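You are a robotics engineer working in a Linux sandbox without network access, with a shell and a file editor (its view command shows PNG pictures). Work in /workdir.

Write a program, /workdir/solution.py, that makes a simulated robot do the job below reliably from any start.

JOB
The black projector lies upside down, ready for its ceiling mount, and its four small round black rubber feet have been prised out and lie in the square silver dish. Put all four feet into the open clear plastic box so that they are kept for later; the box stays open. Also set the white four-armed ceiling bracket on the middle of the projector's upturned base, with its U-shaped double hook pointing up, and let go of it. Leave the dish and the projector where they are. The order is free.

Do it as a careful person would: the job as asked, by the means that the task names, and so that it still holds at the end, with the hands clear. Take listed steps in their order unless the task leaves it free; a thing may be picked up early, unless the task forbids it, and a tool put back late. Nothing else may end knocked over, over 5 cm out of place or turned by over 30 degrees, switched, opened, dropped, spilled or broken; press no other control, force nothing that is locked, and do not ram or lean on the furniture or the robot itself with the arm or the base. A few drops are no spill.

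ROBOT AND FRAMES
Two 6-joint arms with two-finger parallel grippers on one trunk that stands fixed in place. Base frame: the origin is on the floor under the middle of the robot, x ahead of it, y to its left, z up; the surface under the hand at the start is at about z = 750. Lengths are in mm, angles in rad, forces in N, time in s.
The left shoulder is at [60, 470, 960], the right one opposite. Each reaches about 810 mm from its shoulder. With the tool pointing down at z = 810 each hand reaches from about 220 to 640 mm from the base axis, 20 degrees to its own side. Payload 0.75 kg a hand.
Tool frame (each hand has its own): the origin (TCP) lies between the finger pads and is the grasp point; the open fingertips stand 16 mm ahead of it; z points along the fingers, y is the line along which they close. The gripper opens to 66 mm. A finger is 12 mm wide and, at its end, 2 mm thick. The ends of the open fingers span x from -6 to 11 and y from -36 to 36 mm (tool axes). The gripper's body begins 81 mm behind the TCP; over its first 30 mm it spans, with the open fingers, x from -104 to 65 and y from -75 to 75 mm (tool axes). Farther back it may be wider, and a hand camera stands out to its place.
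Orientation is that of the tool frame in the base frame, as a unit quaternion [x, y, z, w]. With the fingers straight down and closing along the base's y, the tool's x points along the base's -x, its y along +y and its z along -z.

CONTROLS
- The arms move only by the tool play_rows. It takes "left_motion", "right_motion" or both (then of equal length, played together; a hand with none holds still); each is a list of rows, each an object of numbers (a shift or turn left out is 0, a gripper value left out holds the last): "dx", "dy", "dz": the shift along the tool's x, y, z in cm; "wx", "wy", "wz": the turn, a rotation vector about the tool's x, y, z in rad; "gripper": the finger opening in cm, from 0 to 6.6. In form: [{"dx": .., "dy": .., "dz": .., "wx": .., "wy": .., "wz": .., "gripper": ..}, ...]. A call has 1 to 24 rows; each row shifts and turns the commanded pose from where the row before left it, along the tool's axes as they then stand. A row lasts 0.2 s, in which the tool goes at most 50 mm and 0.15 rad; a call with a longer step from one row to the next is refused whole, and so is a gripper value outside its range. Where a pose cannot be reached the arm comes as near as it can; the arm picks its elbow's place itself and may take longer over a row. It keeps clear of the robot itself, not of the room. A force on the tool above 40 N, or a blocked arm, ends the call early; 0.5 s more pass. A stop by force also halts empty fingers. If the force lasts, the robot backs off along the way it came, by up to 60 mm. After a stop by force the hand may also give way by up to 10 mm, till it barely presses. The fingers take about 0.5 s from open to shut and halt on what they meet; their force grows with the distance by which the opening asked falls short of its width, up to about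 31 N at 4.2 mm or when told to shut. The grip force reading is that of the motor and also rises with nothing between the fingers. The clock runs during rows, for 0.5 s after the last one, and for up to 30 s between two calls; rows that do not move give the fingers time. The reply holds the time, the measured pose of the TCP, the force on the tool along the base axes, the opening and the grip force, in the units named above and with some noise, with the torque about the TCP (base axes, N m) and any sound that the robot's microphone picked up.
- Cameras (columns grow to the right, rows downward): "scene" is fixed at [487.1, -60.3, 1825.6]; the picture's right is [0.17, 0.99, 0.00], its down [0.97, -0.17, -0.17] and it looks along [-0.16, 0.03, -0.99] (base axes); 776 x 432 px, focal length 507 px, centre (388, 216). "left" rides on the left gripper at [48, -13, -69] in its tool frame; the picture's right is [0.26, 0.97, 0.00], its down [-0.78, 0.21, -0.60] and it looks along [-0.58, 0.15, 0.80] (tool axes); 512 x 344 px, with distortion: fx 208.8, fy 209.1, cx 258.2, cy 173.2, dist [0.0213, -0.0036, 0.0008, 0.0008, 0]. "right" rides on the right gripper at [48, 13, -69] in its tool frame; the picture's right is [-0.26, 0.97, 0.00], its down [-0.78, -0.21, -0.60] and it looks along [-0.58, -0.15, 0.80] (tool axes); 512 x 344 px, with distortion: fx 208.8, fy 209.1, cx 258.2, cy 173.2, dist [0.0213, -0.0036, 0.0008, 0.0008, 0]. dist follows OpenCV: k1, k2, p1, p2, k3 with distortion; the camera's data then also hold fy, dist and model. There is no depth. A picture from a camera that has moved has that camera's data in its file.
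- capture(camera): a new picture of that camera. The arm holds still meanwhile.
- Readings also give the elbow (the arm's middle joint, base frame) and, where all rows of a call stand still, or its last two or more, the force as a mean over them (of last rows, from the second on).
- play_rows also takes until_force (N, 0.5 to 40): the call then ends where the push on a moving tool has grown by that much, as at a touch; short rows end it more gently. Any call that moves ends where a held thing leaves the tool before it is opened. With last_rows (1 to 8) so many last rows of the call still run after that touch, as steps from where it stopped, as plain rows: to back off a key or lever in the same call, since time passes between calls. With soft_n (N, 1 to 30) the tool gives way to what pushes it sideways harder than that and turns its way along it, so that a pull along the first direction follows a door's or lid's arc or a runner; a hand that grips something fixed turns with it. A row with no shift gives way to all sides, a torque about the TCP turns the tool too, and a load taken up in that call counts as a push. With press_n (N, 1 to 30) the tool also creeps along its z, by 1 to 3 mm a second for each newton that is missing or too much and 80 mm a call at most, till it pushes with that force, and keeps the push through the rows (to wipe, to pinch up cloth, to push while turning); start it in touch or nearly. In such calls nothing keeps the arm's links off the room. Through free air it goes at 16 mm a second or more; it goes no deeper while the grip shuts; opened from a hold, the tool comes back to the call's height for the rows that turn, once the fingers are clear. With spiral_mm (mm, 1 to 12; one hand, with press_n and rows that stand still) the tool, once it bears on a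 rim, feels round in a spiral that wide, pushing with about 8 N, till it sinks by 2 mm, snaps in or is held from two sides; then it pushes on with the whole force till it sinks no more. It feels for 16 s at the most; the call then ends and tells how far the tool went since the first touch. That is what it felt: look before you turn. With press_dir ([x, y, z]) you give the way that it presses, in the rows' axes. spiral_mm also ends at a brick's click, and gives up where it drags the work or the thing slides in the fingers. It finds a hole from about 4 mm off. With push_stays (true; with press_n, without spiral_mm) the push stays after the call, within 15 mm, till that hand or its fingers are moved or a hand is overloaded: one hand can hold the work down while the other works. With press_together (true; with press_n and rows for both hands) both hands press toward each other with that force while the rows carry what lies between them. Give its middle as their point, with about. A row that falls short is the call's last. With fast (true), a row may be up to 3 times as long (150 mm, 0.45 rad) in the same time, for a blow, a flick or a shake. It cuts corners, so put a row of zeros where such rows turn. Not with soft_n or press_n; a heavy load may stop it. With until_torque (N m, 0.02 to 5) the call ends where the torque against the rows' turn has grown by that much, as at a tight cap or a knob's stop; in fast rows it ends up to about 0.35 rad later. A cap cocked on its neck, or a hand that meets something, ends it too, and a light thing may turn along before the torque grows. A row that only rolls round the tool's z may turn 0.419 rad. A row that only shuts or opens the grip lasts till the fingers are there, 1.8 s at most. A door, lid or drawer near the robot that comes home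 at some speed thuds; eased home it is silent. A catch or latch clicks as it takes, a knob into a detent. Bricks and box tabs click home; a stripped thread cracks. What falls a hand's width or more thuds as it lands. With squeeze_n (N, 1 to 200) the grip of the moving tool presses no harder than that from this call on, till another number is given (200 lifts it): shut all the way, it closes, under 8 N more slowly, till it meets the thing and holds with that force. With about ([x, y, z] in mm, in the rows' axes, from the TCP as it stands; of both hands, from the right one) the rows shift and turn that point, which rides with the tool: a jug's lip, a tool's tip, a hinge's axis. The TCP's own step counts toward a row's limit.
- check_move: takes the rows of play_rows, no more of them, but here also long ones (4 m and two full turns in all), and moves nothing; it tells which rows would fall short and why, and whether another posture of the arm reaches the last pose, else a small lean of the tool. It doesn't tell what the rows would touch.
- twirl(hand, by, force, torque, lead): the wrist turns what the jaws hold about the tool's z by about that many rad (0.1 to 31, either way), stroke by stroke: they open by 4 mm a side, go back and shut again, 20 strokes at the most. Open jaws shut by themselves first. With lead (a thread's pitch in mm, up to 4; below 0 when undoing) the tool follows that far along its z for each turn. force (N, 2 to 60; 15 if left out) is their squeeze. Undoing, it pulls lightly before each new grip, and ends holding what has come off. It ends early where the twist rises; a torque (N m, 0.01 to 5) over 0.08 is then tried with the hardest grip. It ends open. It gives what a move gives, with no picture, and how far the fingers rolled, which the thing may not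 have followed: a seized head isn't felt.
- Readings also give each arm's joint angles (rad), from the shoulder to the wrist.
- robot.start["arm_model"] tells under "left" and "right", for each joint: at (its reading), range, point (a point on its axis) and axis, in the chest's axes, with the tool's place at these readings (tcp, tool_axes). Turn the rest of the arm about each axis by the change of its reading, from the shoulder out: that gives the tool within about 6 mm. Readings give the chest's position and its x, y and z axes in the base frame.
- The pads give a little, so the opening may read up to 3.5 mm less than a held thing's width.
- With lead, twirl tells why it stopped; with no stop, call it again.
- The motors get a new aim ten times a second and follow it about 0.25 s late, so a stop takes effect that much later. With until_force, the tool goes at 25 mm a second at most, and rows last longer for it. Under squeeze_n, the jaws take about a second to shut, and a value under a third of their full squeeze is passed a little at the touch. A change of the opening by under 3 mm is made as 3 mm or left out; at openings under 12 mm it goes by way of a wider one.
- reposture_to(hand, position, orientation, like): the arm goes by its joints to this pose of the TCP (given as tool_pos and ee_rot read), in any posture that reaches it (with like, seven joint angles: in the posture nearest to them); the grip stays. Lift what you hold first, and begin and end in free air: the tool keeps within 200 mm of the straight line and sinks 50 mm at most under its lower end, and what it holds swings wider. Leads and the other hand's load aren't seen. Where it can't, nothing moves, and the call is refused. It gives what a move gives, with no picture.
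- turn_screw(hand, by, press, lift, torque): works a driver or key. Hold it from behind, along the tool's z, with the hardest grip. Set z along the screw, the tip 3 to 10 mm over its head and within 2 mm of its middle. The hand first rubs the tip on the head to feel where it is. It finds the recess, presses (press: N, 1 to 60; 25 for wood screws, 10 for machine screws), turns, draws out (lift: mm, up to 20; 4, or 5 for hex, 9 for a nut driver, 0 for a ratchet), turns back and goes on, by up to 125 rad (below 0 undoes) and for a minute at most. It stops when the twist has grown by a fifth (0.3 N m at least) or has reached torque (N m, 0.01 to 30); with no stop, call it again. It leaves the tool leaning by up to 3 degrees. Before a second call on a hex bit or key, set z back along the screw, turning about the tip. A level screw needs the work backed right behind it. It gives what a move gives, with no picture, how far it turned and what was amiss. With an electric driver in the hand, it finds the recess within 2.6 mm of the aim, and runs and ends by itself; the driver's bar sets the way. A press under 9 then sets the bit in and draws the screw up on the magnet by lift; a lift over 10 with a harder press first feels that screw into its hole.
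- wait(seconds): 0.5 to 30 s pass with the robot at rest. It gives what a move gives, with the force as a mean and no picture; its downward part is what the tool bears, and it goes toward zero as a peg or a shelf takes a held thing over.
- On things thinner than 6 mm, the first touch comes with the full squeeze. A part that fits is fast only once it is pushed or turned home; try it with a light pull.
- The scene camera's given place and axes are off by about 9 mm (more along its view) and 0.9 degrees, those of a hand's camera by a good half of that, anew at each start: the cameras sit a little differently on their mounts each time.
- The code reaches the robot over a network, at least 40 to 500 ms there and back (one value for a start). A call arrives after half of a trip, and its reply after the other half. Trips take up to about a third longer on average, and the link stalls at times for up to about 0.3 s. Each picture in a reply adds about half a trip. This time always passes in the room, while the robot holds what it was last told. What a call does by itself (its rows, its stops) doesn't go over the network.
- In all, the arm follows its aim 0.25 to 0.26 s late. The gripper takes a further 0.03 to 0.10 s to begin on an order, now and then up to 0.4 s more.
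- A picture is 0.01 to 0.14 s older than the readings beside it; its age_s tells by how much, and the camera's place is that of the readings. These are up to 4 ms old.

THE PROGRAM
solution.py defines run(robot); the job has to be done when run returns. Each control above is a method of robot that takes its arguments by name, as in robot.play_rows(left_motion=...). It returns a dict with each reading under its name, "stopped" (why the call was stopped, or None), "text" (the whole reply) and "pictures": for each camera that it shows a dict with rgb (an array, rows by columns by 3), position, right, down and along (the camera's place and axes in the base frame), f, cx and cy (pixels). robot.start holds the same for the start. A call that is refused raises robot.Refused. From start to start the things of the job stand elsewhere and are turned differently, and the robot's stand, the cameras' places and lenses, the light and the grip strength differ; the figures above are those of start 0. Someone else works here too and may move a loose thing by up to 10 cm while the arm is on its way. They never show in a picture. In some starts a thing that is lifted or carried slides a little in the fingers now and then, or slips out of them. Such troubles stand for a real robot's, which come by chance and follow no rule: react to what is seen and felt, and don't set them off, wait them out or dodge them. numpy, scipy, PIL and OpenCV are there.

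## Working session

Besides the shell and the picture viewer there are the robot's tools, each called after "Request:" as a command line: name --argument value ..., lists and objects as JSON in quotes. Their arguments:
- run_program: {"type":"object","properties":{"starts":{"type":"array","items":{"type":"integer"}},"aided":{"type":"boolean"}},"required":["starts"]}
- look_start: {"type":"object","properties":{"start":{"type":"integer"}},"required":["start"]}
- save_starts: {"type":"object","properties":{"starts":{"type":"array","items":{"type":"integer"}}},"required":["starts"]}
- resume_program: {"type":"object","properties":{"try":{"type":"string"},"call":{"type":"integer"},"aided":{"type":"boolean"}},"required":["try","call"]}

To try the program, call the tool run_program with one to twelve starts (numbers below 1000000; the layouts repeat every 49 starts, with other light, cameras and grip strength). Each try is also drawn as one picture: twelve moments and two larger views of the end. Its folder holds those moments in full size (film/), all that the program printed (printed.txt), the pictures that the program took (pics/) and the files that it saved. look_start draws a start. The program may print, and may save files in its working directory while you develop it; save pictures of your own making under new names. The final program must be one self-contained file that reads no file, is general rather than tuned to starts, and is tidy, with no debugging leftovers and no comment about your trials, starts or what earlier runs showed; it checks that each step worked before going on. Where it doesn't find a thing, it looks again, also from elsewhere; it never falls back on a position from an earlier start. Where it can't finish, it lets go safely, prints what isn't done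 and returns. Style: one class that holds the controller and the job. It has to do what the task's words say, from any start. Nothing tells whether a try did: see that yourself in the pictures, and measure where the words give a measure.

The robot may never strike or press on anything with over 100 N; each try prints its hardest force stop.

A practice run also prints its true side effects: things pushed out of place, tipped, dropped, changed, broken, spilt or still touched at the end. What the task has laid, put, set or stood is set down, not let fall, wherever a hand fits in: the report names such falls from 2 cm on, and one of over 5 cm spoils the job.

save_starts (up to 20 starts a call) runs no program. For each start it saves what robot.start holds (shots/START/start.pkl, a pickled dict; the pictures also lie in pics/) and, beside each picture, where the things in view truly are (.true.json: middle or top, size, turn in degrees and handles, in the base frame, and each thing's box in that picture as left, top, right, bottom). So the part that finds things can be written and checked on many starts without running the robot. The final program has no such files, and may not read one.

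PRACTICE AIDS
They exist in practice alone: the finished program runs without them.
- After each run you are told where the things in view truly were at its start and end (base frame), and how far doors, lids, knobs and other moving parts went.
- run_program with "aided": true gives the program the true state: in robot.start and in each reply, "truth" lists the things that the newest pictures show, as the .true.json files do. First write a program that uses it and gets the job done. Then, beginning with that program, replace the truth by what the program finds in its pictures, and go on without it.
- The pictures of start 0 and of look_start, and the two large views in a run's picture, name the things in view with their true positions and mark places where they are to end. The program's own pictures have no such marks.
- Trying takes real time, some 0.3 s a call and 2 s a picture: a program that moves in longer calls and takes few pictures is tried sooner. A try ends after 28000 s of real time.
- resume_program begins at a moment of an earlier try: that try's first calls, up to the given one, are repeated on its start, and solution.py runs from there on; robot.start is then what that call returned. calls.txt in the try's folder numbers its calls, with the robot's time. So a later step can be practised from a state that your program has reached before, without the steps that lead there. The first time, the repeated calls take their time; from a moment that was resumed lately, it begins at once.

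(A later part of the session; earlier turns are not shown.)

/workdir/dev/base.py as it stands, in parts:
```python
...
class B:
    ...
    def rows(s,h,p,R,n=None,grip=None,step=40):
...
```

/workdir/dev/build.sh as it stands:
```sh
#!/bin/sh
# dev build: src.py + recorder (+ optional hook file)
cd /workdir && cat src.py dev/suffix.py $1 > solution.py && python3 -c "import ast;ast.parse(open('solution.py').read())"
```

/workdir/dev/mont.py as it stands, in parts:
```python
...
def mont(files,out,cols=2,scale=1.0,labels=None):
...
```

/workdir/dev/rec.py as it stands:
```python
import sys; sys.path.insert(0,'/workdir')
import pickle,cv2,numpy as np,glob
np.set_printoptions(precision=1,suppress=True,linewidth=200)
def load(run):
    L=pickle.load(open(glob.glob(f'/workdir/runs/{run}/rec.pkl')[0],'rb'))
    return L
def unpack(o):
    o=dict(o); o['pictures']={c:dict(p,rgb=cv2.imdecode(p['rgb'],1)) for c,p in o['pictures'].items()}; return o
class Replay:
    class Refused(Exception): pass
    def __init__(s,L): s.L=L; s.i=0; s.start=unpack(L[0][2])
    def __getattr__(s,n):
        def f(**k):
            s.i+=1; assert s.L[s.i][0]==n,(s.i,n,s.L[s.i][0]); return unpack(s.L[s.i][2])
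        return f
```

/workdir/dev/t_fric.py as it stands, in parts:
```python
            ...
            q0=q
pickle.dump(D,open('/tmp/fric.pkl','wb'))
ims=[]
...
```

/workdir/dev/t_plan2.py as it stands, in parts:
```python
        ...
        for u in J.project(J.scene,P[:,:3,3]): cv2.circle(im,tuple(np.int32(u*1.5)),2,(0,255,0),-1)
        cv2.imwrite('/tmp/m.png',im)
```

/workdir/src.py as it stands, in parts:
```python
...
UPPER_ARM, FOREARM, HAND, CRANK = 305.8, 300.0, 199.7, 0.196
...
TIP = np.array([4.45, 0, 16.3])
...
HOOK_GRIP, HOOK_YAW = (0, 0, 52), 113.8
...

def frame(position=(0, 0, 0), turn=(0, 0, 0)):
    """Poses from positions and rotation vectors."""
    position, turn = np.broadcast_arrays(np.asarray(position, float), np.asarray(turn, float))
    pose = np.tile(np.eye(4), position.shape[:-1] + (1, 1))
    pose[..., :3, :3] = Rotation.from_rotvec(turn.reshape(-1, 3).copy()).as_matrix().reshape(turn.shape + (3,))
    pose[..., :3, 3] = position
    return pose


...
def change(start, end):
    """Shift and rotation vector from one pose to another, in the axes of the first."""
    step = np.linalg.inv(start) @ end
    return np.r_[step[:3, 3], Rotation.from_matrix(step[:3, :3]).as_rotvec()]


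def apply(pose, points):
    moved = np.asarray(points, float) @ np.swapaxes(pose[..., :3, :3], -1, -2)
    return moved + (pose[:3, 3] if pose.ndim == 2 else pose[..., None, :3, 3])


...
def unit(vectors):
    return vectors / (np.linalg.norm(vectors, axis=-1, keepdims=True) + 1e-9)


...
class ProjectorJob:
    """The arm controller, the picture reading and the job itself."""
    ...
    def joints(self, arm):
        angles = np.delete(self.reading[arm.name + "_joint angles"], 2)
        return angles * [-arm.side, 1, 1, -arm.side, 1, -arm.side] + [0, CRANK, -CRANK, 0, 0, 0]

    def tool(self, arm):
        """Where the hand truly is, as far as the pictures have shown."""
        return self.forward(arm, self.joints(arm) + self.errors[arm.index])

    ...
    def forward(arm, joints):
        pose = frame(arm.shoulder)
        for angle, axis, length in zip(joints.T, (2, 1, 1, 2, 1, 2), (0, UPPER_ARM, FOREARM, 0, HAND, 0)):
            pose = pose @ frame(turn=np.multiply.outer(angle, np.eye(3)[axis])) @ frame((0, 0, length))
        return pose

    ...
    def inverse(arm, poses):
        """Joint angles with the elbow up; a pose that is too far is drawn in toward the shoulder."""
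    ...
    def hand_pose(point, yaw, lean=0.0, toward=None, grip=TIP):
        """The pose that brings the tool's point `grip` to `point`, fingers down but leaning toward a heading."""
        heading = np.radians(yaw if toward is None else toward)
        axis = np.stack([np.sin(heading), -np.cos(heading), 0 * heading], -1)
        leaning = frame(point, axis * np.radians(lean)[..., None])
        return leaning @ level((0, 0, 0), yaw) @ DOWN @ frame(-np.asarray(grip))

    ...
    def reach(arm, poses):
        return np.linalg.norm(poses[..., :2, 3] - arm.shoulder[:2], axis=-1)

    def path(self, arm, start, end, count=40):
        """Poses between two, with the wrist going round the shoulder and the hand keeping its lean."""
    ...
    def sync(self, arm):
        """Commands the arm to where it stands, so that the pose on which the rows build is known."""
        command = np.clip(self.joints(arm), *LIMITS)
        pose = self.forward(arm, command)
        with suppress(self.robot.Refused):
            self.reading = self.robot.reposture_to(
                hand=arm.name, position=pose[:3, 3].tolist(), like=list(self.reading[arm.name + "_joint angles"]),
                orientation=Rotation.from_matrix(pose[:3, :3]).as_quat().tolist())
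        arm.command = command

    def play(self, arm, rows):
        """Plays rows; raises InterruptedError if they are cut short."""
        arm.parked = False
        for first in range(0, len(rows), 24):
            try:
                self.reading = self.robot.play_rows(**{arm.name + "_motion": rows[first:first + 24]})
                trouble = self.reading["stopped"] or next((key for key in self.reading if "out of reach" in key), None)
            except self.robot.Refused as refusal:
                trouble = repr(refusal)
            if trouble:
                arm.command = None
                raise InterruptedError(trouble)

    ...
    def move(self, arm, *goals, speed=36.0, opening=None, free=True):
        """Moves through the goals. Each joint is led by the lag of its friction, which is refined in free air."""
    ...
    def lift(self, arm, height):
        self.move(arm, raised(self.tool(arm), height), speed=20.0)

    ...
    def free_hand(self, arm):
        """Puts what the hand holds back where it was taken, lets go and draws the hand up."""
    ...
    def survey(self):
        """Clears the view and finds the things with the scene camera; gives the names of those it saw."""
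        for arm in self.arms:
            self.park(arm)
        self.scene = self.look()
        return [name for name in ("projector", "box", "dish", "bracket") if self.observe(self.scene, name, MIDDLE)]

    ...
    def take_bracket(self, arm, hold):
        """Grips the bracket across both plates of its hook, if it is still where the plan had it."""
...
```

```bash
cd /workdir && cat > dev/calls.py <<'E'
import sys; sys.path.insert(0,'/workdir/dev')
from rec import *
from src import *
L=load(sys.argv[1]); J=ProjectorJob(Replay(L))
for i in range(int(sys.argv[2]),min(len(L),int(sys.argv[3]))):
    f,k,o=L[i]
    if f=='capture': continue
    h=k.get('hand') or ('left' if 'left_motion' in k else 'right'); a=J.arms[h=='left']; J.reading=o; q=J.joints(a)
    print(i,f[:4],h[0],len(k.get(h+'_motion',[])),np.round(o[h+'_tool_pos']).astype(int),'F',np.round(o[h+'_ft_force']).astype(int),'T',np.round(o[h+'_wrist_torque'],1),'el %.2f b %.2f'%(q[2],q[4]),o[h+'_grip_width'],(o['stopped'] or '')[10:45])
E
python3 dev/calls.py 011_start1 112 208
```

```text
112 play r 7 [ 558 -145  826] F [ 3  2 -1] T [-0.1  0.3  0.1] el 1.02 b 0.83 65.8 
113 play r 7 [ 558 -144  806] F [ 0  0 -2] T [ 0.2 -0.2 -0.1] el 1.02 b 0.80 65.8 
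114 play r 2 [ 558 -145  806] F [14  6  0] T [-0.1  0.5  0.2] el 1.02 b 0.80 37.7 
115 play r 8 [ 559 -145  865] F [-9 -6 -6] T [ 0.2 -0.1 -0.1] el 0.98 b 0.92 37.7 
116 play r 14 [452  28 858] F [ 8  8 -5] T [-0.3  0.1  0. ] el 0.62 b 1.10 37.7 
118 play r 8 [454  29 831] F [10 10 -6] T [-0.1 -0.1 -0. ] el 0.65 b 1.03 37.7 
120 play r 5 [454  23 825] F [16 16 -6] T [-0.2  0.2  0.1] el 0.70 b 1.00 37.7 
121 play r 6 [455  24 819] F [-11  -9  -8] T [ 0.1 -0.3 -0.1] el 0.69 b 0.99 37.7 
122 play r 6 [456  24 817] F [-4 -3 -5] T [-0.1  0.   0. ] el 0.70 b 0.98 37.7 
123 play r 6 [456  24 811] F [-11 -12  -6] T [ 0.1 -0.3 -0.1] el 0.70 b 0.98 37.7 
124 play r 6 [456  26 808] F [ 8 11 -5] T [ 0.  -0.3 -0.1] el 0.70 b 0.96 37.7 
125 play r 6 [457  27 806] F [20 19 -1] T [-0.4  0.7  0.2] el 0.71 b 0.94 37.7 
126 play r 7 [458  28 808] F [-19 -19  -1] T [ 0.2 -0.2 -0.2] el 0.69 b 0.95 37.7 
127 play r 2 [458  28 809] F [-6 -6  1] T [-0.2  0.   0. ] el 0.69 b 0.95 65.7 
128 play r 8 [460  30 885] F [12 12  0] T [-0.  -0.1 -0. ] el 0.58 b 1.12 65.7 
129 play r 24 [ 296 -607 1059] F [10 -5  3] T [-0.1 -0.3  0.1] el 1.71 b 1.50 65.7 
130 play r 4 [ 264 -614 1065] F [ 4 -3  4] T [-0.2 -0.3  0. ] el 1.74 b 1.56 65.7 
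132 play l 22 [448  94 918] F [-7  5 -4] T [-0.1 -0.3  0. ] el 0.88 b 1.33 66.0 
134 play l 8 [462  24 861] F [-1  0 -1] T [ 0.  -0.1 -0. ] el 0.66 b 1.24 66.0 
136 play l 7 [463  23 843] F [10 -9  0] T [-0.  -0.1 -0. ] el 0.67 b 1.21 66.0 
137 play l 7 [463  24 826] F [ 9 -8 -2] T [-0.2 -0.1  0.1] el 0.69 b 1.17 66.0 
138 play l 7 [464  23 809] F [ 3 -2 -2] T [-0.   0.1 -0. ] el 0.71 b 1.13 66.0 
139 play l 2 [464  23 809] F [ 3 -4  0] T [ 0.1 -0.1  0. ] el 0.71 b 1.13 37.7 
140 play l 14 [457  30 962] F [-1  1 -5] T [ 0.1  0.3 -0.1] el 0.45 b 1.51 37.7 
141 play l 19 [456  39 954] F [-26  23 -12] T [-0.1 -0.2  0. ] el 0.52 b 1.48 37.6  row 3 (left hand): the force on th
142 repo l 0 [456  39 944] F [ 4 -3  2] T [-0.   0.1  0. ] el 0.52 b 1.49 37.6 
143 play l 6 [456  39 960] F [-17  16 -13] T [-0.2 -0.   0. ] el 0.49 b 1.51 37.6 
144 play l 5 [458  29 949] F [ 14 -13  -2] T [ 0.   0.3 -0.1] el 0.45 b 1.50 37.6 
145 play l 6 [458  26 942] F [-16  14 -12] T [-0.3 -0.1  0. ] el 0.46 b 1.48 37.6 
146 play l 6 [460  24 935] F [ 21 -21   0] T [ 0.1  0.2 -0.1] el 0.46 b 1.47 37.6 
147 play l 6 [461  23 936] F [-4  4 -6] T [-0.   0.1  0. ] el 0.46 b 1.46 37.6 
148 play l 6 [462  23 929] F [ 2 -2 -5] T [-0.3 -0.1  0. ] el 0.47 b 1.44 37.6 
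149 play l 4 [462  23 921] F [ 21 -20   0] T [ 0.2  0.3 -0.1] el 0.50 b 1.42 37.6 
150 play l 5 [462  23 920] F [-17  16 -11] T [-0.3 -0.2  0.1] el 0.51 b 1.41 37.6 
151 play l 5 [463  23 917] F [ 13 -12  -2] T [-0.   0.1  0. ] el 0.52 b 1.40 37.6 
152 play l 5 [463  22 912] F [ 14 -14  -1] T [ 0.   0.2 -0. ] el 0.54 b 1.38 37.6 
153 play l 6 [462  23 904] F [ 14 -11  -2] T [ 0.1  0.3 -0.1] el 0.56 b 1.36 37.6 
154 play l 6 [461  23 899] F [ 16 -16  -4] T [-0.   0.2 -0.1] el 0.57 b 1.35 37.6 
155 play l 6 [461  24 892] F [ 0  2 -7] T [-0.   0.2 -0. ] el 0.59 b 1.33 37.6 
156 play l 6 [462  23 888] F [ 18 -16  -2] T [ 0.   0.2 -0. ] el 0.60 b 1.31 37.6 
157 play l 6 [460  24 884] F [-7  7 -7] T [-0.  0.  0.] el 0.62 b 1.30 37.6 
158 play l 6 [462  22 885] F [-17  16  -8] T [-0.3 -0.1  0.1] el 0.61 b 1.30 37.6 
159 play l 6 [461  23 876] F [10 -8 -5] T [-0.1  0.2 -0. ] el 0.64 b 1.28 37.6 
160 play l 6 [460  24 867] F [ 22 -21  -4] T [0.1 0.4 0. ] el 0.65 b 1.26 37.6 
161 play l 6 [462  22 869] F [-5  5 -6] T [-0.   0.1 -0. ] el 0.64 b 1.26 37.6 
162 play l 6 [463  22 863] F [-19  17  -8] T [-0.3 -0.2  0.1] el 0.64 b 1.25 37.6 
163 play l 6 [463  22 856] F [ 16 -15  -4] T [0.  0.2 0. ] el 0.65 b 1.24 37.6 
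164 play l 5 [462  22 854] F [ 14 -12  -2] T [ 0.2  0.3 -0.1] el 0.68 b 1.21 37.6 
165 play l 6 [460  24 846] F [-16  15  -8] T [-0.3 -0.2  0.1] el 0.69 b 1.20 37.6 
166 play l 6 [460  24 839] F [-13  11  -8] T [-0.2 -0.3  0.1] el 0.69 b 1.19 37.6 
167 play l 6 [462  23 836] F [ 16 -14  -4] T [-0.   0.2  0. ] el 0.69 b 1.18 37.6 
168 play l 6 [461  24 832] F [ 3 -2 -6] T [-0.   0.2 -0. ] el 0.70 b 1.18 37.6 
169 play l 6 [460  24 823] F [ 21 -21  -7] T [ 0.2  0.2 -0.1] el 0.71 b 1.16 37.6 
170 play l 6 [461  24 823] F [-13  12  -8] T [-0.3 -0.2  0. ] el 0.70 b 1.16 37.6 
171 play l 6 [463  23 820] F [ 14 -13  -5] T [ 0.1  0.3 -0. ] el 0.71 b 1.14 37.6 
172 play l 6 [463  23 812] F [-2  2 -7] T [-0.3 -0.2  0.1] el 0.71 b 1.13 37.6 
173 play l 6 [463  22 809] F [ 20 -17  -5] T [ 0.1  0.4 -0.2] el 0.71 b 1.12 37.6 
174 play l 6 [464  22 810] F [ 12 -11  -3] T [-0.3  0.3 -0. ] el 0.72 b 1.10 37.6 
175 play l 6 [464  22 810] F [-15  13  -3] T [-0.4 -0.2  0.2] el 0.73 b 1.10 37.6 
176 play l 6 [464  20 809] F [ 6 -7  3] T [ 0.3  0.6 -0. ] el 0.73 b 1.10 37.6 
177 play l 2 [465  20 809] F [ 8 -7  1] T [ 0.2  0.3 -0.1] el 0.73 b 1.09 65.6 
178 play l 8 [465  19 883] F [ 7 -6  1] T [ 0.1  0.  -0.1] el 0.63 b 1.26 65.6 
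179 play l 24 [ 268  603 1069] F [11  6  5] T [ 0.2 -0.2 -0. ] el 1.71 b 1.62 65.6 
180 play l 2 [ 268  602 1069] F [4 2 2] T [-0.1  0.2 -0. ] el 1.71 b 1.62 65.6 
182 play l 22 [452  95 916] F [-2  2 -4] T [-0.2 -0.2  0. ] el 0.84 b 1.37 65.6 
184 play l 7 [461  21 865] F [-18  16  -4] T [-0.2 -0.3  0.1] el 0.62 b 1.27 65.6 
186 play l 7 [461  20 844] F [ 5 -6 -2] T [-0.2 -0.3  0.2] el 0.65 b 1.23 65.6 
187 play l 7 [462  21 830] F [ 7 -8 -1] T [ 0.2  0.2 -0.1] el 0.67 b 1.19 65.6 
188 play l 7 [462  20 809] F [ 17 -18  -2] T [-0.  -0.2  0. ] el 0.68 b 1.15 65.6 
189 play l 2 [462  21 808] F [ 23 -21   0] T [ 0.1  0.6 -0.1] el 0.69 b 1.14 37.6 
190 play l 13 [452  26 957] F [ 4 -5 -3] T [-0.   0.1  0. ] el 0.49 b 1.48 37.6 
191 play l 18 [416 309 957] F [11 -2 -1] T [-0.   0.4 -0.1] el 1.65 b 1.11 37.6 
193 play l 5 [416 310 953] F [ 0  1 -3] T [-0.1  0.1 -0. ] el 1.67 b 1.09 37.6 
195 play l 5 [417 313 947] F [13 -4  1] T [ 0.4  0.7 -0.1] el 1.68 b 1.08 37.6 
196 play l 5 [416 312 945] F [ 5 -2 -1] T [ 0.3 -0.1  0.1] el 1.69 b 1.06 37.6 
197 play l 5 [416 312 943] F [13 -5  2] T [ 0.2  0.6 -0.1] el 1.70 b 1.05 37.6 
198 play l 5 [416 312 940] F [ 4 -1  0] T [0.1 0.1 0. ] el 1.70 b 1.05 37.6 
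199 play l 5 [416 312 936] F [ 7 -3 -1] T [ 0.1  0.3 -0. ] el 1.71 b 1.04 37.6 
200 play l 5 [416 312 933] F [-1 -1 -4] T [-0.2 -0.3  0.1] el 1.72 b 1.03 37.6 
201 play l 5 [416 312 929] F [ 2  0 -3] T [-0.1  0.2 -0. ] el 1.72 b 1.02 37.7 
202 play l 5 [417 312 928] F [-4 -2 -3] T [-0.1 -0.5  0.2] el 1.72 b 1.01 37.6 
203 play l 5 [417 312 928] F [ 8 -2  7] T [ 0.1  0.1 -0.1] el 1.73 b 1.00 37.6 
204 play l 2 [418 312 928] F [ 6 -2  3] T [-0.   0.3 -0. ] el 1.73 b 1.00 65.6 
205 play l 8 [ 416  312 1002] F [ 5 -1  1] T [ 0.1  0.2 -0. ] el 1.57 b 1.23 65.6 
206 play l 19 [ 261  600 1066] F [-4 -5 -6] T [-0.1  0.2  0. ] el 1.74 b 1.61 65.6 
```

View /workdir/runs/011_start17/film.png

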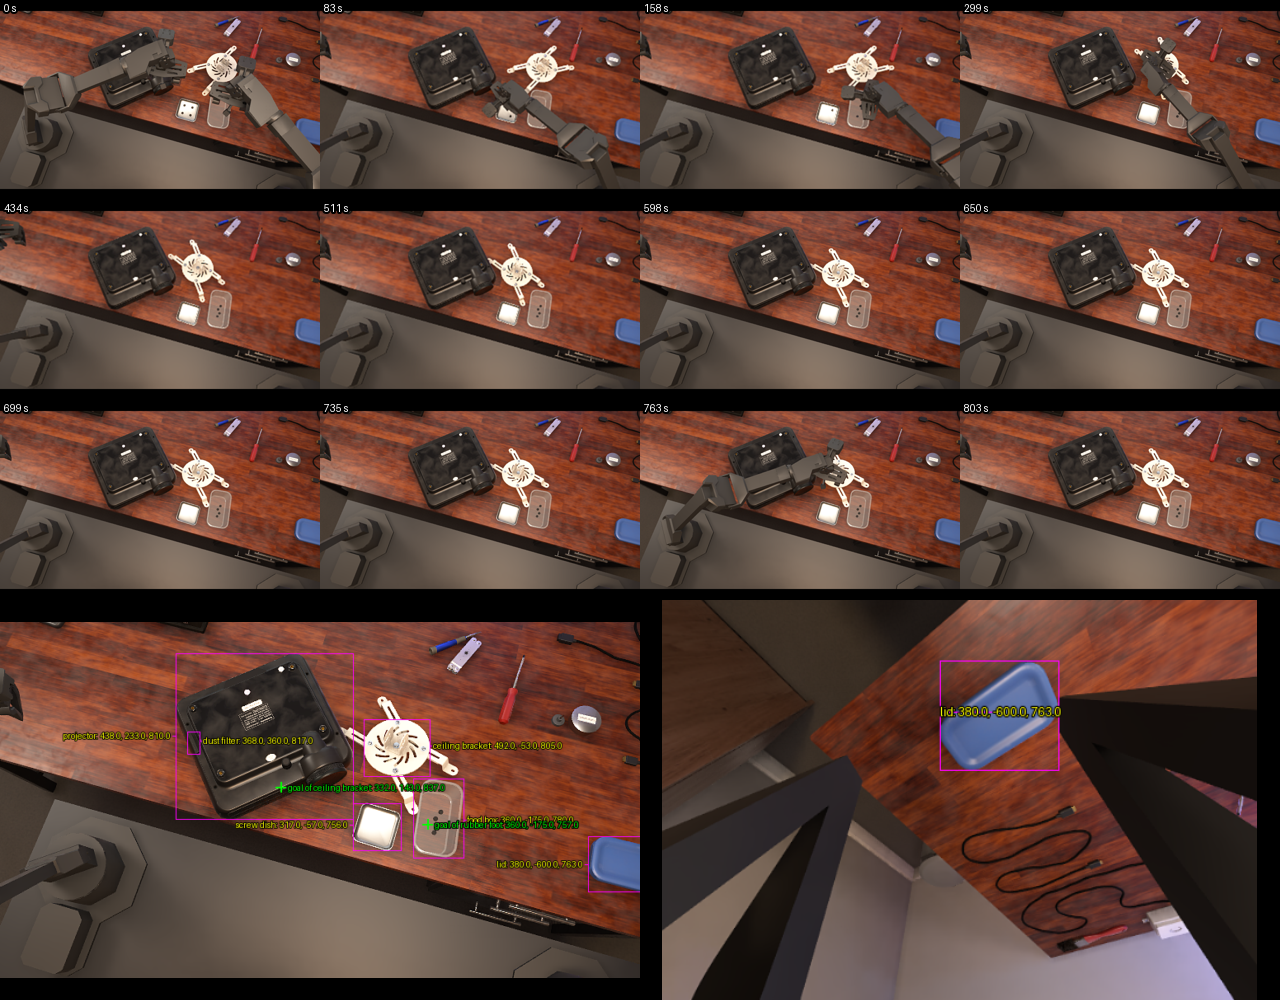

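```bash
cd /workdir && cat > dev/t_tau.py <<'E'
import sys,re; sys.path.insert(0,'/workdir/dev')
from rec import *; from mont import mont
from src import *
D=[]
for run in sys.argv[1:]:
    L=load(run); J=ProjectorJob(Replay(L))
    for a in J.arms:
        C=None
        for i,(f,k,o) in enumerate(L):
            if f=='reposture_to' and k['hand']==a.name:
                C=frame(k['position']); C[:3,:3]=Rotation.from_quat(k['orientation']).as_matrix(); J.reading=o; q0=J.joints(a)
            if f!='play_rows' or C is None: continue
            J.reading=o; rows=k.get(a.name+'_motion')
            if not rows: continue
            pre=None
            for r in rows:
                C=C@frame([10*r.get(x,0) for x in('dx','dy','dz')],[r.get(x,0) for x in('wx','wy','wz')])
                if r=={'dx':0.}: pre=C
            q=J.joints(a); P=J.forward(a,q)
            Jac=np.array([np.r_[P[:3,:3]@c[:3]/1000,P[:3,:3]@c[3:]] for c in [change(P,J.forward(a,q+e))*1e4 for e in 1e-4*np.eye(6)]])
            F=np.r_[o[a.name+'_ft_force'],o[a.name+'_wrist_torque']]; tau=Jac@F; g=o[a.name+'_grip_width']
            if o['stopped']: print(run,i,a.name[0],'el %.2f'%q[2],'dq',np.round((q-q0)[1:3]*1000),'F',F[:3],'tau',tau[:3],g,P[:3,3].round()); C=None
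            elif pre is not None and len(rows)>2:
                D.append((a.index,q,q-q0,J.inverse(a,pre)-q,30<g<46,P[:3,3]-a.shoulder,J.inverse(a,C)-q,tau))
            q0=q
pickle.dump(D,open('/tmp/fric.pkl','wb'))
ims=[]
for j,sc in((1,30),(2,60),(4,200)):
    im=np.full((400,420,3),255,np.uint8); cv2.line(im,(0,200),(600,200),(150,)*3); 
    for x in range(-50,21,10): cv2.line(im,(300+6*x,0),(300+6*x,400),(220,)*3); cv2.putText(im,str(x),(300+6*x,395),0,.35,(0,0,0))
    for h,q,dq,lag,ld,p,end,tau in D:
        if p[2]<-183 or q[2]<.48: continue
        cv2.circle(im,(int(300+6000*end[j]),int(200-sc*tau[j])),4 if ld else 2,(0,0,255) if dq[j]>.003 else (255,0,0) if dq[j]<-.003 else (0,160,0),1 if ld else -1)
    ims.append(im)
for j in(1,2,4):
    im=np.full((400,420,3),255,np.uint8)
    for y in range(-90,31,10): cv2.line(im,(0,110-3*y),(600,110-3*y),(150,)*3 if y==0 else (225,)*3,1); cv2.putText(im,str(y),(0,113-3*y),0,.35,(0,0,0))
    for h,q,dq,lag,ld,p,end,tau in D:
        if p[2]<-183 or q[2]<.48: continue
        cv2.circle(im,(int(np.hypot(*p[:2])*.75-140),int(110-3000*lag[j])),4 if ld else 2,(0,0,255) if dq[j]>.003 else (255,0,0) if dq[j]<-.003 else (0,160,0),1 if ld else -1)
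    ims.append(im)
mont(ims,'/tmp/m.png',3,1,['tau sh (30px/Nm)','el (60)','bend (200)','lag sh','el','bend'])
E
OMP_NUM_THREADS=1 python3 dev/t_tau.py 011_start1 011_start27 011_start17 | awk 'NR%2==1'
```

```text
011_start1 141 l el 0.52 dq [-28.  77.] F [-25.5  22.8 -12.2] tau [-2.   7.1  9.7] 37.6 [456.  39. 954.]
011_start27 116 r el 0.55 dq [  0. -15.] F [ 8.   5.1 -1.5] tau [-0.8  0.  -1.3] 37.4 [538. -36. 818.]
011_start27 134 l el 0.57 dq [ -2. -16.] F [ 8.5 -6.5 -0.3] tau [ 0.9 -1.3 -2.3] 37.8 [522. -18. 807.]
011_start27 152 l el 0.65 dq [-5. -5.] F [ 3.  -1.9  0.3] tau [ 0.3 -0.4 -0.7] 37.8 [516. -15. 808.]
011_start27 168 l el 0.59 dq [ -3. -31.] F [ 6.2 -5.3 -1. ] tau [ 0.4 -0.3 -1.3] 37.8 [509.  -5. 807.]
011_start27 186 l el 0.52 dq [  2. -74.] F [ 5.5 -5.  -0.4] tau [ 0.2 -0.4 -1.3] 37.8 [504.   6. 830.]
011_start27 203 l el 0.53 dq [ -2. -34.] F [ 9.  -8.   2.4] tau [ 0.6 -2.8 -3.3] 37.8 [497.  11. 809.]
011_start27 219 l el 0.67 dq [ -2. -32.] F [ 4.7 -4.4  0.4] tau [ 0.2 -0.6 -1.2] 37.8 [490.  18. 813.]
011_start27 235 l el 0.59 dq [  0. -72.] F [ 6.3 -6.   0.1] tau [ 0.3 -0.8 -1.8] 37.8 [482.  23. 832.]
011_start27 299 l el 0.60 dq [ -3. -78.] F [ 6.2 -5.2  0. ] tau [ 0.6 -0.7 -1.7] 37.8 [481.  10. 827.]
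011_start17 235 r el 0.55 dq [-4.  0.] F [6.1 8.8 0. ] tau [ 1.3 -1.2 -2.3] 37.9 [514. -38. 809.]
011_start17 251 r el 0.62 dq [ -4. -45.] F [ 6.6  9.4 -0.2] tau [ 1.3 -1.1 -2.4] 37.8 [502. -48. 823.]
011_start17 163 l el 0.56 dq [-3.  0.] F [-7.1 12.   1.3] tau [2.1 1.2 2.6] 37.8 [544. -62. 813.]
011_start17 181 l el 0.59 dq [-8.  9.] F [  5.5 -10.2  -0.3] tau [-1.7 -1.1 -2.1] 37.8 [540. -57. 810.]
011_start17 199 l el 0.49 dq [ -6. -14.] F [ 5.9 -9.   0.5] tau [-1.  -1.6 -2.3] 37.8 [533. -51. 811.]
011_start17 216 l el 0.59 dq [-5.  0.] F [-4.1  3.   0.8] tau [-0.5  0.5  1.2] 37.8 [525. -44. 809.]
```

View /tmp/m.png

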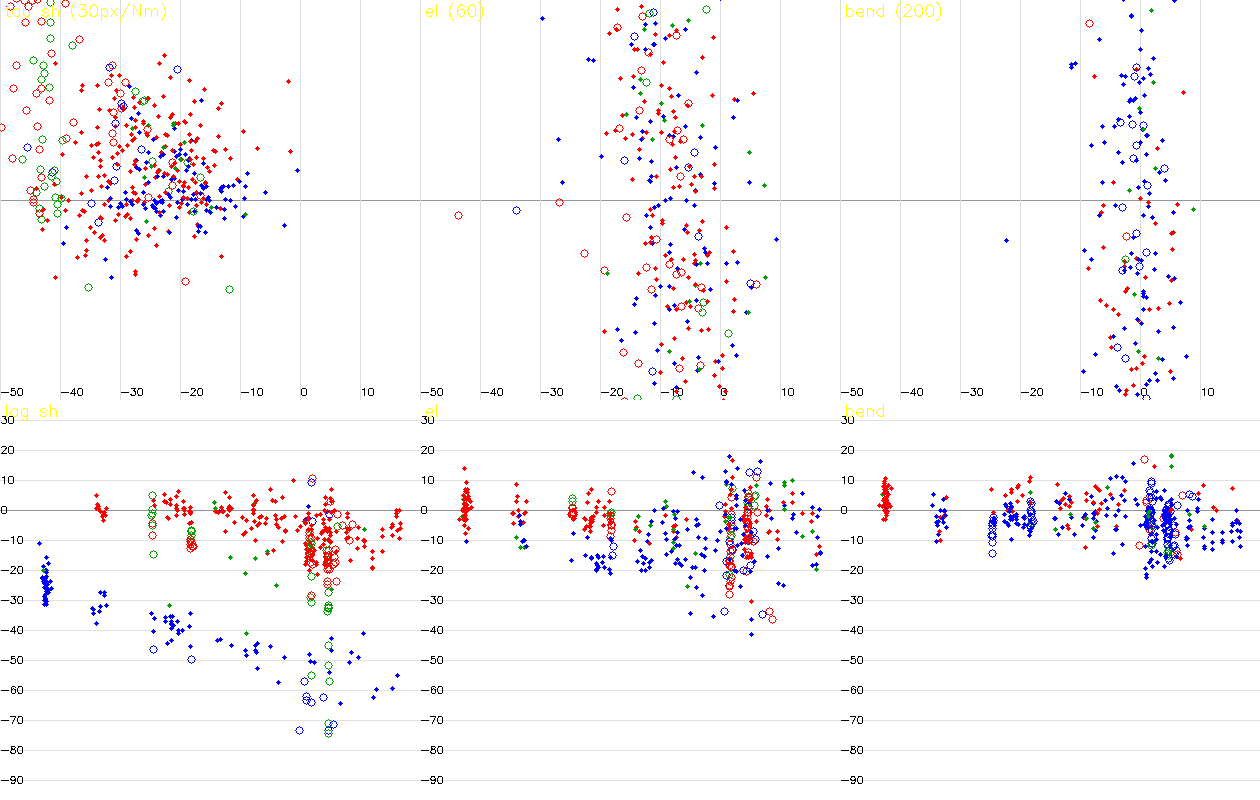

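```bash
cd /workdir && cat > dev/t_stop.py <<'E'
import sys,re; sys.path.insert(0,'/workdir/dev')
from rec import *; from mont import mont
from src import *
im=np.full((500,1000,3),255,np.uint8)
for y in range(-40,41,10): cv2.line(im,(0,250-6*y),(1000,250-6*y),(200,)*3); cv2.putText(im,str(y),(0,250-6*y),0,.4,(0,0,0))
for x in np.arange(.4,2.3,.1): cv2.line(im,(int(500*x-170),0),(int(500*x-170),500),(225,)*3); cv2.putText(im,'%.1f'%x,(int(500*x-170),495),0,.4,(0,0,0))
for run in sys.argv[1:]:
    L=load(run); J=ProjectorJob(Replay(L)); prev=L[0][2]; out=[]
    for i,(f,k,o) in enumerate(L):
        if f=='play_rows':
            a=J.arms['left_motion' in k]; J.reading=prev; q0=J.joints(a); J.reading=o; q=J.joints(a); P=J.forward(a,q)
            F=np.array(o[a.name+'_ft_force']); fr=F[:2]@unit((P[:3,3]-a.shoulder)[:2]); ld=30<o[a.name+'_grip_width']<46
            cv2.circle(im,(int(500*q[2]-170),int(250-6*np.sign(fr)*np.linalg.norm(F))),3 if ld else 2,(0,0,255) if ld else (200,0,0),-1)
            if ld and (o['stopped'] or np.abs(q-q0).max()>.06): out.append('%d%s %.2f>%.2f sh%d r%d%s'%(i,a.name[0],q0[2],q[2],1000*(q-q0)[1],J.reach(a,P),' STOP'+o['stopped'][14:17] if o['stopped'] else ''))
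        if f!='capture': prev=o
    print(run,'; '.join(out))
cv2.imwrite('/tmp/m.png',im)
E
OMP_NUM_THREADS=1 python3 dev/t_stop.py 011_start1 011_start27 011_start17 008_start1; python3 - <<'E'
import sys; sys.path.insert(0,'/workdir/dev')
from rec import *
L=load('011_start27'); print(L[133][2]['text'][:700]); print([[round(v,2) for v in r.values()] for r in L[133][1]['left_motion'][:7]])
E
```

```text
011_start1 115r 1.02>0.98 sh-90 r595; 116r 0.98>0.62 sh203 r633; 118r 0.62>0.65 sh32 r635; 140l 0.71>0.45 sh-133 r592; 141l 0.45>0.52 sh-28 r585 STOP 3 ; 190l 0.69>0.49 sh-155 r592; 191l 0.49>1.65 sh-726 r391
011_start27 106r 1.13>1.03 sh-203 r617; 107r 1.03>0.49 sh316 r643; 114r 0.52>0.56 sh0 r652 STOP 3 ; 116r 0.56>0.55 sh0 r645 STOP 6 ; 132l 0.60>0.58 sh-2 r677 STOP 6 ; 134l 0.58>0.57 sh-2 r671 STOP 7 ; 150l 0.67>0.66 sh-6 r666 STOP 6 ; 152l 0.66>0.65 sh-5 r665 STOP 5 ; 166l 0.64>0.62 sh-4 r660 STOP 5 ; 168l 0.62>0.59 sh-2 r653 STOP 7 ; 184l 0.64>0.59 sh0 r647 STOP 6 ; 186l 0.59>0.52 sh2 r642 STOP 7 ; 201l 0.58>0.57 sh-5 r640 STOP 6 ; 203l 0.57>0.53 sh-2 r634 STOP 7 ; 217l 0.73>0.69 sh-4 r630 STOP 5 ; 219l 0.70>0.67 sh-2 r624 STOP 6 ; 233l 0.70>0.66 sh-4 r620 STOP 6 ; 235l 0.66>0.59 sh0 r614 STOP 7 ; 250l 0.73>0.46 sh-139 r619; 252l 0.45>0.53 sh-30 r617 STOP 3 ; 255l 0.48>0.48 sh12 r620; 299l 0.68>0.60 sh-2 r623 STOP 7 ; 301l 0.60>0.55 sh-2 r616 STOP 6 ; 315l 0.76>0.47 sh-110 r619; 316l 0.47>1.47 sh-601 r442
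011_start17 137r 1.24>1.20 sh-165 r595; 138r 1.20>0.45 sh418 r625; 163l 0.56>0.56 sh-3 r718 STOP 4 ; 165l 0.57>0.57 sh-8 r714 STOP 7 ; 181l 0.59>0.59 sh-8 r712 STOP 4 ; 183l 0.60>0.59 sh-9 r707 STOP 7 ; 199l 0.51>0.49 sh-6 r703 STOP 6 ; 201l 0.49>0.48 sh-2 r698 STOP 7 ; 216l 0.59>0.59 sh-5 r693 STOP 4 ; 218l 0.60>0.58 sh-4 r688 STOP 7 ; 235r 0.55>0.55 sh-4 r626 STOP 4 ; 237r 0.55>0.49 sh-7 r620 STOP 7 ; 251r 0.66>0.62 sh-4 r611 STOP 6 ; 253r 0.63>0.52 sh-6 r606 STOP 8 
008_start1 103r 0.85>0.79 sh-46 r592; 105r 0.79>1.35 sh-315 r508; 106r 1.35>1.36 sh67 r509; 125l 0.63>0.41 sh30 r521; 129l 0.40>0.41 sh-8 r524 STOP 3 
t: 275.4
left_tool_pos: [525.2, -23.1, 807.2]
left_ee_rot: [0.607, 0.714, -0.243, 0.251]
left_ft_force: [9.1, -6.2, 6.3]
left_wrist_torque: [0.13, -0.05, 0.05]
left_grip_width: 37.8
left_gripper_force: 30.0
left_joint angles: [0.677, 1.089, 0.0, 0.78, 0.67, 0.852, -1.077]
left_elbow: [289.0, 286.0, 1046.0]
right_tool_pos: [268.2, -603.2, 1065.4]
right_ee_rot: [0.197, 0.98, 0.027, 0.014]
right_ft_force: [-0.2, 0.2, 0.8]
right_wrist_torque: [0.09, 0.02, 0.01]
right_grip_width: 65.5
right_gripper_force: 0.0
right_joint angles: [-0.62, -0.372, 0.0, 1.93, 0.061, 1.58, -0.223]
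right_elbow: [15.9, -439.0, 1261.0]
chest position: [-0.1, 0.1, 959.9]
chest axes: [[1.0, 0.0, 0.0002], [0.0, 1.0, -0.0001Traceback (most recent call last):
  File "<stdin>", line 3, in <module>
KeyError: 'left_motion'
```

View /tmp/m.png

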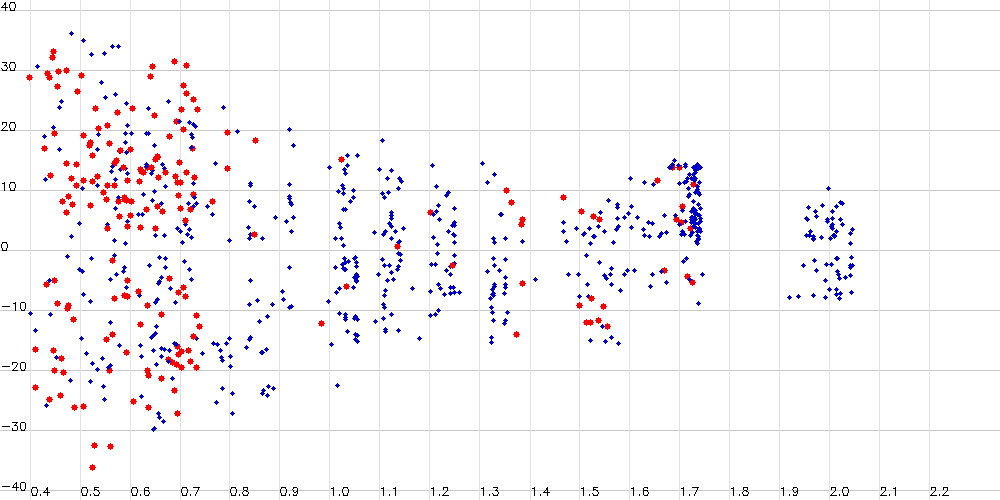

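```bash
cd /workdir && sed -i 's|q=J.joints(a); P=J.forward(a,q)$|q=J.joints(a); P=J.forward(a,q); W=frame((0,0,-HAND))|; s|change(P,J.forward(a,q+e))|change(P@W,J.forward(a,q+e)@W)|' dev/t_tau.py && OMP_NUM_THREADS=1 python3 dev/t_tau.py 011_start1 011_start27 011_start17 >/dev/null; python3 - <<'E'
import pickle,numpy as np,cv2,sys
sys.path.insert(0,'dev'); from mont import mont
D=pickle.load(open('/tmp/fric.pkl','rb'))
top=cv2.imread('/tmp/m.png')[:400]
ims=[top[:,:420],top[:,420:840]]
im=np.full((400,420,3),255,np.uint8)
for x in range(-6,7): cv2.line(im,(210+30*x,0),(210+30*x,400),(220 if x else 100,)*3); cv2.line(im,(0,200+60*x),(420,200+60*x),(220 if x else 100,)*3)
for h,q,dq,lag,ld,p,end,tau in D:
    if q[2]<.9: cv2.circle(im,(int(210+30*tau[1]),int(200-60*tau[2])),2,(0,0,255) if ld else (200,0,0),-1)
mont(ims+[im],'/tmp/m.png',3,1)
E
```

```text
(no output)
```

View /tmp/m.png

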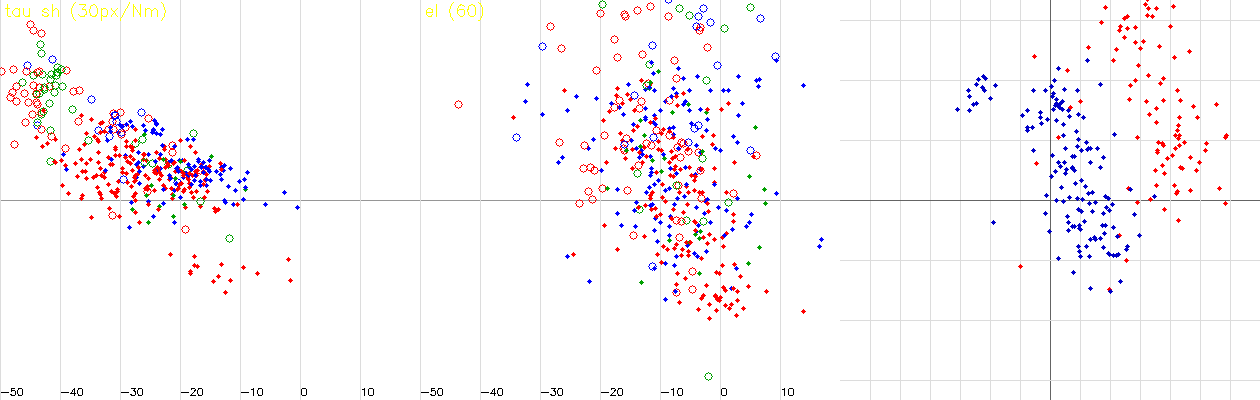

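```bash
cd /workdir && cat > /tmp/hook.py <<'E'
def _hook(J):
    def run():
        J.survey(); a=J.arms[0]
        hold=J.hand_pose(HOOK_GRIP,HOOK_YAW,np.array(40.),grip=TIP-[0,0,10])
        J.take_bracket(a,hold); J.lift(a,120); P=J.tool(a); w=apply(P,(0,0,-HAND))-a.shoulder; out=[]
        def at(e):
            d=605.8*np.cos(e/2); r=np.sqrt(d*d-w[2]**2); return frame(np.r_[unit(w[:2])*r-w[:2],0])@P
        play=J.play
        def cut(arm,rows):
            i=rows.index({"dx":0.0}); play(arm,rows[:i]); F=J.reading['right_ft_force']; out.append('%.2f:%d'%(J.joints(a)[2],np.linalg.norm(F)*np.sign(F[0]))); play(arm,rows[i+2:])
        J.play=cut
        for e in (1.3,1.1,.9,.8,.7,.8,.9,1.1,.7,.65,.6,.65,.7,.55,.6,.5,.55,.9):
            try: J.move(a,at(e),speed=20.)
            except InterruptedError: out.append('STOP(%.2f)'%e)
        J.play=play; print(out, J.reach(a,J.tool(a))); J.free_hand(a)
    J.run=run
E
sh dev/build.sh /tmp/hook.py; grep -n "touch_down\|  grip\|learn(viewR, dish\|pick_foot" runs/011_start27/trace.txt | cut -c1-100 | head -40; awk 'NR>=38 && NR<=56' runs/011_start27/trace.txt | cut -c1-170
```

```text
19:  8   learn(viewR, dish) -> None now <333.8 -8.8 750.0 y-1.1 t0.0> errs [0.2, -0.1, 0.1, -2.1, 0.
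21:  8  pick_foot(R, [350.6, 7.0, 754.0]) -> True
26: 10   learn(viewR, dish) -> None now <341.2 -3.4 750.0 y-2.2 t0.0> errs [1.1, 0.2, -0.4, -3.6, -0
30: 11   touch_down(R, <355.1 14.4 770.3 y-1.3 t0.0>, 0.0) -> None
38: 18   grip(R, 0) -> 9.0
52: 26    grip(R, 18.0) -> 18.0
58: 30   learn(viewR, dish) -> None now <334.3 1.7 750.0 y-0.8 t0.0> errs [1.6, 0.4, -0.7, -4.2, 0.3
60: 30  pick_foot(R, [315.5, 18.6, 754.0]) -> True
64: 32   learn(viewR, dish) -> None now <331.4 2.5 750.0 y-0.3 t0.0> errs [1.4, 0.3, -0.6, -3.8, 0.4
68: 33   touch_down(R, <317.0 21.3 770.3 y22.4 t0.0>, 0.0) -> None
76: 40   grip(R, 0) -> 8.6
90: 48    grip(R, 18.0) -> 17.6
96: 52   learn(viewR, dish) -> None now <331.3 5.4 750.0 y-2.1 t0.0> errs [1.3, 0.4, -0.8, -3.8, 0.7
98: 52  pick_foot(R, [348.1, -15.0, 754.0]) -> True
108: 57   touch_down(R, <350.2 -8.6 770.3 y47.7 t0.0>, 0.0) -> None
115: 63   grip(R, 0) -> 9.0
129: 71    grip(R, 18.0) -> 18.0
135: 75   learn(viewR, dish) -> None now <329.4 8.5 750.0 y-2.6 t0.0> errs [1.3, 0.4, -0.8, -4.0, 0.
137: 75  pick_foot(R, [310.4, -11.2, 754.0]) -> True
141: 77   learn(viewR, dish) -> None now <327.6 10.6 750.0 y-2.6 t0.0> errs [1.3, 0.3, -0.7, -3.8, 0
145: 78   touch_down(R, <310.2 -7.8 770.5 y61.4 t2.5>, 0.0) -> None
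152: 84   grip(R, 0) -> 9.0
166: 92    grip(R, 18.0) -> 18.0
202:105   grip(R, 0) -> 37.4
228:117   grip(R, 66.0) -> 65.5
260:131   grip(L, 0) -> 37.8
269:135   grip(L, 66.0) -> 65.9
300:149   grip(L, 0) -> 37.8
309:153   grip(L, 66.0) -> 65.9
338:165   grip(L, 0) -> 37.8
347:169   grip(L, 66.0) -> 65.9
378:183   grip(L, 0) -> 37.4
387:187   grip(L, 66.0) -> 65.9
419:200   grip(L, 0) -> 37.4
428:204   grip(L, 66.0) -> 65.5
457:216   grip(L, 0) -> 37.8
466:220   grip(L, 66.0) -> 65.9
496:232   grip(L, 0) -> 37.8
505:236   grip(L, 66.0) -> 65.5
539:249   grip(L, 0) -> 37.8
 18   grip(R, 0) -> 9.0
 19   move(R, <355.5 15.7 800.8 y-1.4 t0.4>) -> None err [-1.1, -1.5, -0.8] rot 0.3 lag [[0, -2, -3, 0, -2, -1], [0, -3, 6, -1, 1, -1]] g 9.0
 20  put_foot(R) -> True
 20   inspect(R, box, (-10, 0, 50), -23.7) -> viewR
 20    move(R, <350.6 -170.4 860.0 y-23.7 t0.0>) -> None err [0.3, -0.9, -2.0] rot 0.4 lag [[2, -5, -2, -1, -3, 0], [1, -4, 7, -2, 1, 2]] g 9.0
 22    match(viewR, box, <359.8 -174.4 750.0 y66.3 t0.0>, 20, 10) -> fit(<356.8 -174.0 748.8 y64.4 t0.8> 0.63/0.63)
 22    learn(viewR, box) -> None now <355.6 -171.2 750.0 y65.2 t0.0> errs [1.4, 0.4, -0.8, -3.5, 0.2, -1.6]
 22   settle(R, <368.4 -150.7 845.3 y-24.8 t0.0>, 3.0) -> None
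 22    move(R, <368.4 -150.7 845.3 y-24.8 t0.0>) -> None err [0.4, 0.0, 2.4] rot 0.3 lag [[2, -4, -3, -1, -3, 0], [1, -1, 7, -2, 1, 2]] g 9.0
 23   lower(R, <368.4 -150.7 775.3 y-24.8 t0.0>) -> None
 23    move(R, <368.4 -150.7 823.6 y-24.8 t0.0>) -> None err [-1.5, -1.2, -0.5] rot 0.2 lag [[2, -4, -3, -1, -3, 0], [1, -1, 7, -2, 1, 2]] g 9.0
 24    move(R, <368.4 -150.7 799.4 y-24.8 t0.0>) -> None err [-0.9, -0.8, -1.1] rot 0.2 lag [[2, -4, -3, -1, -3, 0], [1, -1, 7, -2, 1, 2]] g 9.0
 25    move(R, <368.4 -150.7 775.3 y-24.8 t0.0>) -> None err [-1.7, -0.1, -0.1] rot 0.1 lag [[2, -4, -3, -1, -3, 0], [1, -1, 7, -2, 1, 2]] g 9.0
 26   let_go(R) -> None
 26    grip(R, 18.0) -> 18.0
 27    move(R, <366.5 -150.6 850.2 y-24.8 t0.0>) -> None err [0.5, 1.0, -0.1] rot 0.3 lag [[1, -6, 0, 0, -3, -2], [0, -1, 7, -1, -1, 0]] g 18.0
 28 stow_foot() -> False
 28  inspect(R, dish, (-10, 0, 100), 66.0) -> viewR
 28   move(R, <333.9 -10.3 861.5 y59.2 t0.0>) -> None err [-0.9, -0.3, -0.9] rot 0.3 lag [[2, -5, -2, -1, -3, -2], [1, -1, 7, -3, 0, 0]] g 65.9
```

Request:
run_program --starts '[25]' --aided true

```text
start 25: the program ran to its end; ended at 74 s after 54 calls; force stops 6, the hardest at 40 N; side effects: cross driver was pushed out of place; bracket was dropped, not set down; picture: runs/012_start25/film.png
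truly, at the start (base frame, mm): rubber foot middle [312.0, -32.0, 756.0], turned -90.0 degrees; food box middle [335.0, -207.0, 780.0], turned 83.0 degrees; rubber foot middle [312.0, -68.0, 756.0], turned -90.0 degrees; rubber foot middle [348.0, -32.0, 756.0], turned -90.0 degrees; rubber foot middle [348.0, -68.0, 756.0], turned -90.0 degrees; ceiling bracket middle [560.0, -150.0, 775.0], turned -90.0 degrees; projector middle [365.0, 468.0, 810.0], turned 1.0 degrees; screw dish middle [330.0, -50.0, 756.0], turned -90.0 degrees; lens cap middle [450.0, 314.0, 822.0], turned 1.0 degrees; tilt foot middle [383.0, 372.0, 857.0], turned 1.0 degrees; focus ring middle [450.0, 324.0, 822.0], turned to 20.0 degrees (shut 0.0, open 120.0); first bracket arm middle [481.0, -135.0, 767.0], slid to 0.0 (shut -46.0, open 24.0); first arm pivot middle [502.0, -147.0, 774.0], turned to 0.0 degrees (shut -60.0, open 40.0); bracket yoke middle [560.0, -150.0, 792.0], turned to 0.0 degrees (shut 0.0, open 360.0); fourth arm pivot middle [563.0, -211.0, 774.0], turned to -0.0 degrees (shut -60.0, open 40.0); second arm pivot middle [557.0, -90.0, 774.0], turned to 0.0 degrees (shut -60.0, open 40.0)
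truly, at the end (base frame, mm): food box middle [335.0, -207.0, 780.0], turned 83.0 degrees; rubber foot middle [348.0, -32.0, 756.0], turned -90.0 degrees; rubber foot middle [348.0, -68.0, 756.0], turned -90.0 degrees; ceiling bracket middle [620.0, -130.0, 782.0], turned -87.0 degrees; projector middle [365.0, 468.0, 810.0], turned 1.0 degrees; screw dish middle [330.0, -50.0, 756.0], turned -90.0 degrees; bracket yoke middle [619.0, -130.0, 799.0], turned to 0.2 degrees (shut 0.0, open 360.0); third arm pivot middle [678.0, -130.0, 784.0], turned to -2.8 degrees (shut -60.0, open 40.0); second arm pivot middle [614.0, -69.0, 785.0], turned to 1.4 degrees (shut -60.0, open 40.0); first arm pivot middle [562.0, -129.0, 777.0], turned to 0.6 degrees (shut -60.0, open 40.0); fourth arm pivot middle [626.0, -190.0, 777.0], turned to 3.0 degrees (shut -60.0, open 40.0); third bracket arm middle [689.0, -136.0, 778.0], slid to -0.0 (shut -34.0, open 36.0); second bracket arm middle [601.0, -49.0, 779.0], slid to -1.0 (shut -48.0, open 22.0); first bracket arm middle [541.0, -118.0, 770.0], slid to -0.3 (shut -46.0, open 24.0); fourth bracket arm middle [641.0, -209.0, 770.0], slid to -1.4 (shut -48.0, open 22.0); outer pliers handle middle [779.0, -165.0, 756.0], turned to -0.0 degrees (shut 0.0, open 172.0)
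truly, parts that move: focus ring turns from 0 (shut) to 120 (open) degrees: 20 at the start, 20 to 20 on the way, 20 at the end; first bracket arm slides from -46 (shut) to 24 (open) mm: 0 at the start, -0.3 to 0 on the way, -0.3 at the end; first arm pivot turns from -60 (shut) to 40 (open) degrees: 0 at the start, 0 to 0.6 on the way, 0.6 at the end; bracket yoke turns from 0 (shut) to 360 (open) degrees: 0 at the start, 0 to 0.2 on the way, 0.2 at the end; fourth arm pivot turns from -60 (shut) to 40 (open) degrees: -0 at the start, -0 to 3 on the way, 3 at the end; second arm pivot turns from -60 (shut) to 40 (open) degrees: 0 at the start, 0 to 1.4 on the way, 1.4 at the end; second bracket arm slides from -48 (shut) to 22 (open) mm: -0 at the start, -1 to -0 on the way, -1 at the end; fourth bracket arm slides from -48 (shut) to 22 (open) mm: 0 at the start, -1.4 to 0 on the way, -1.4 at the end
['1.29:24', '1.11:-24', '0.91:-28', '0.80:-29', '0.70:-33', '0.79:34', '0.89:32', '1.09:27', '0.73:-32', '0.66:-34', '0.60:-35', 'STOP(0.65)', 'STOP(0.70)', '0.56:-23', 'STOP(0.60)', '0.52:-37', 'STOP(0.55)', 'STOP(0.90)'] 657.88549340702
calls 55 seated False cpu 4 feet 0
```

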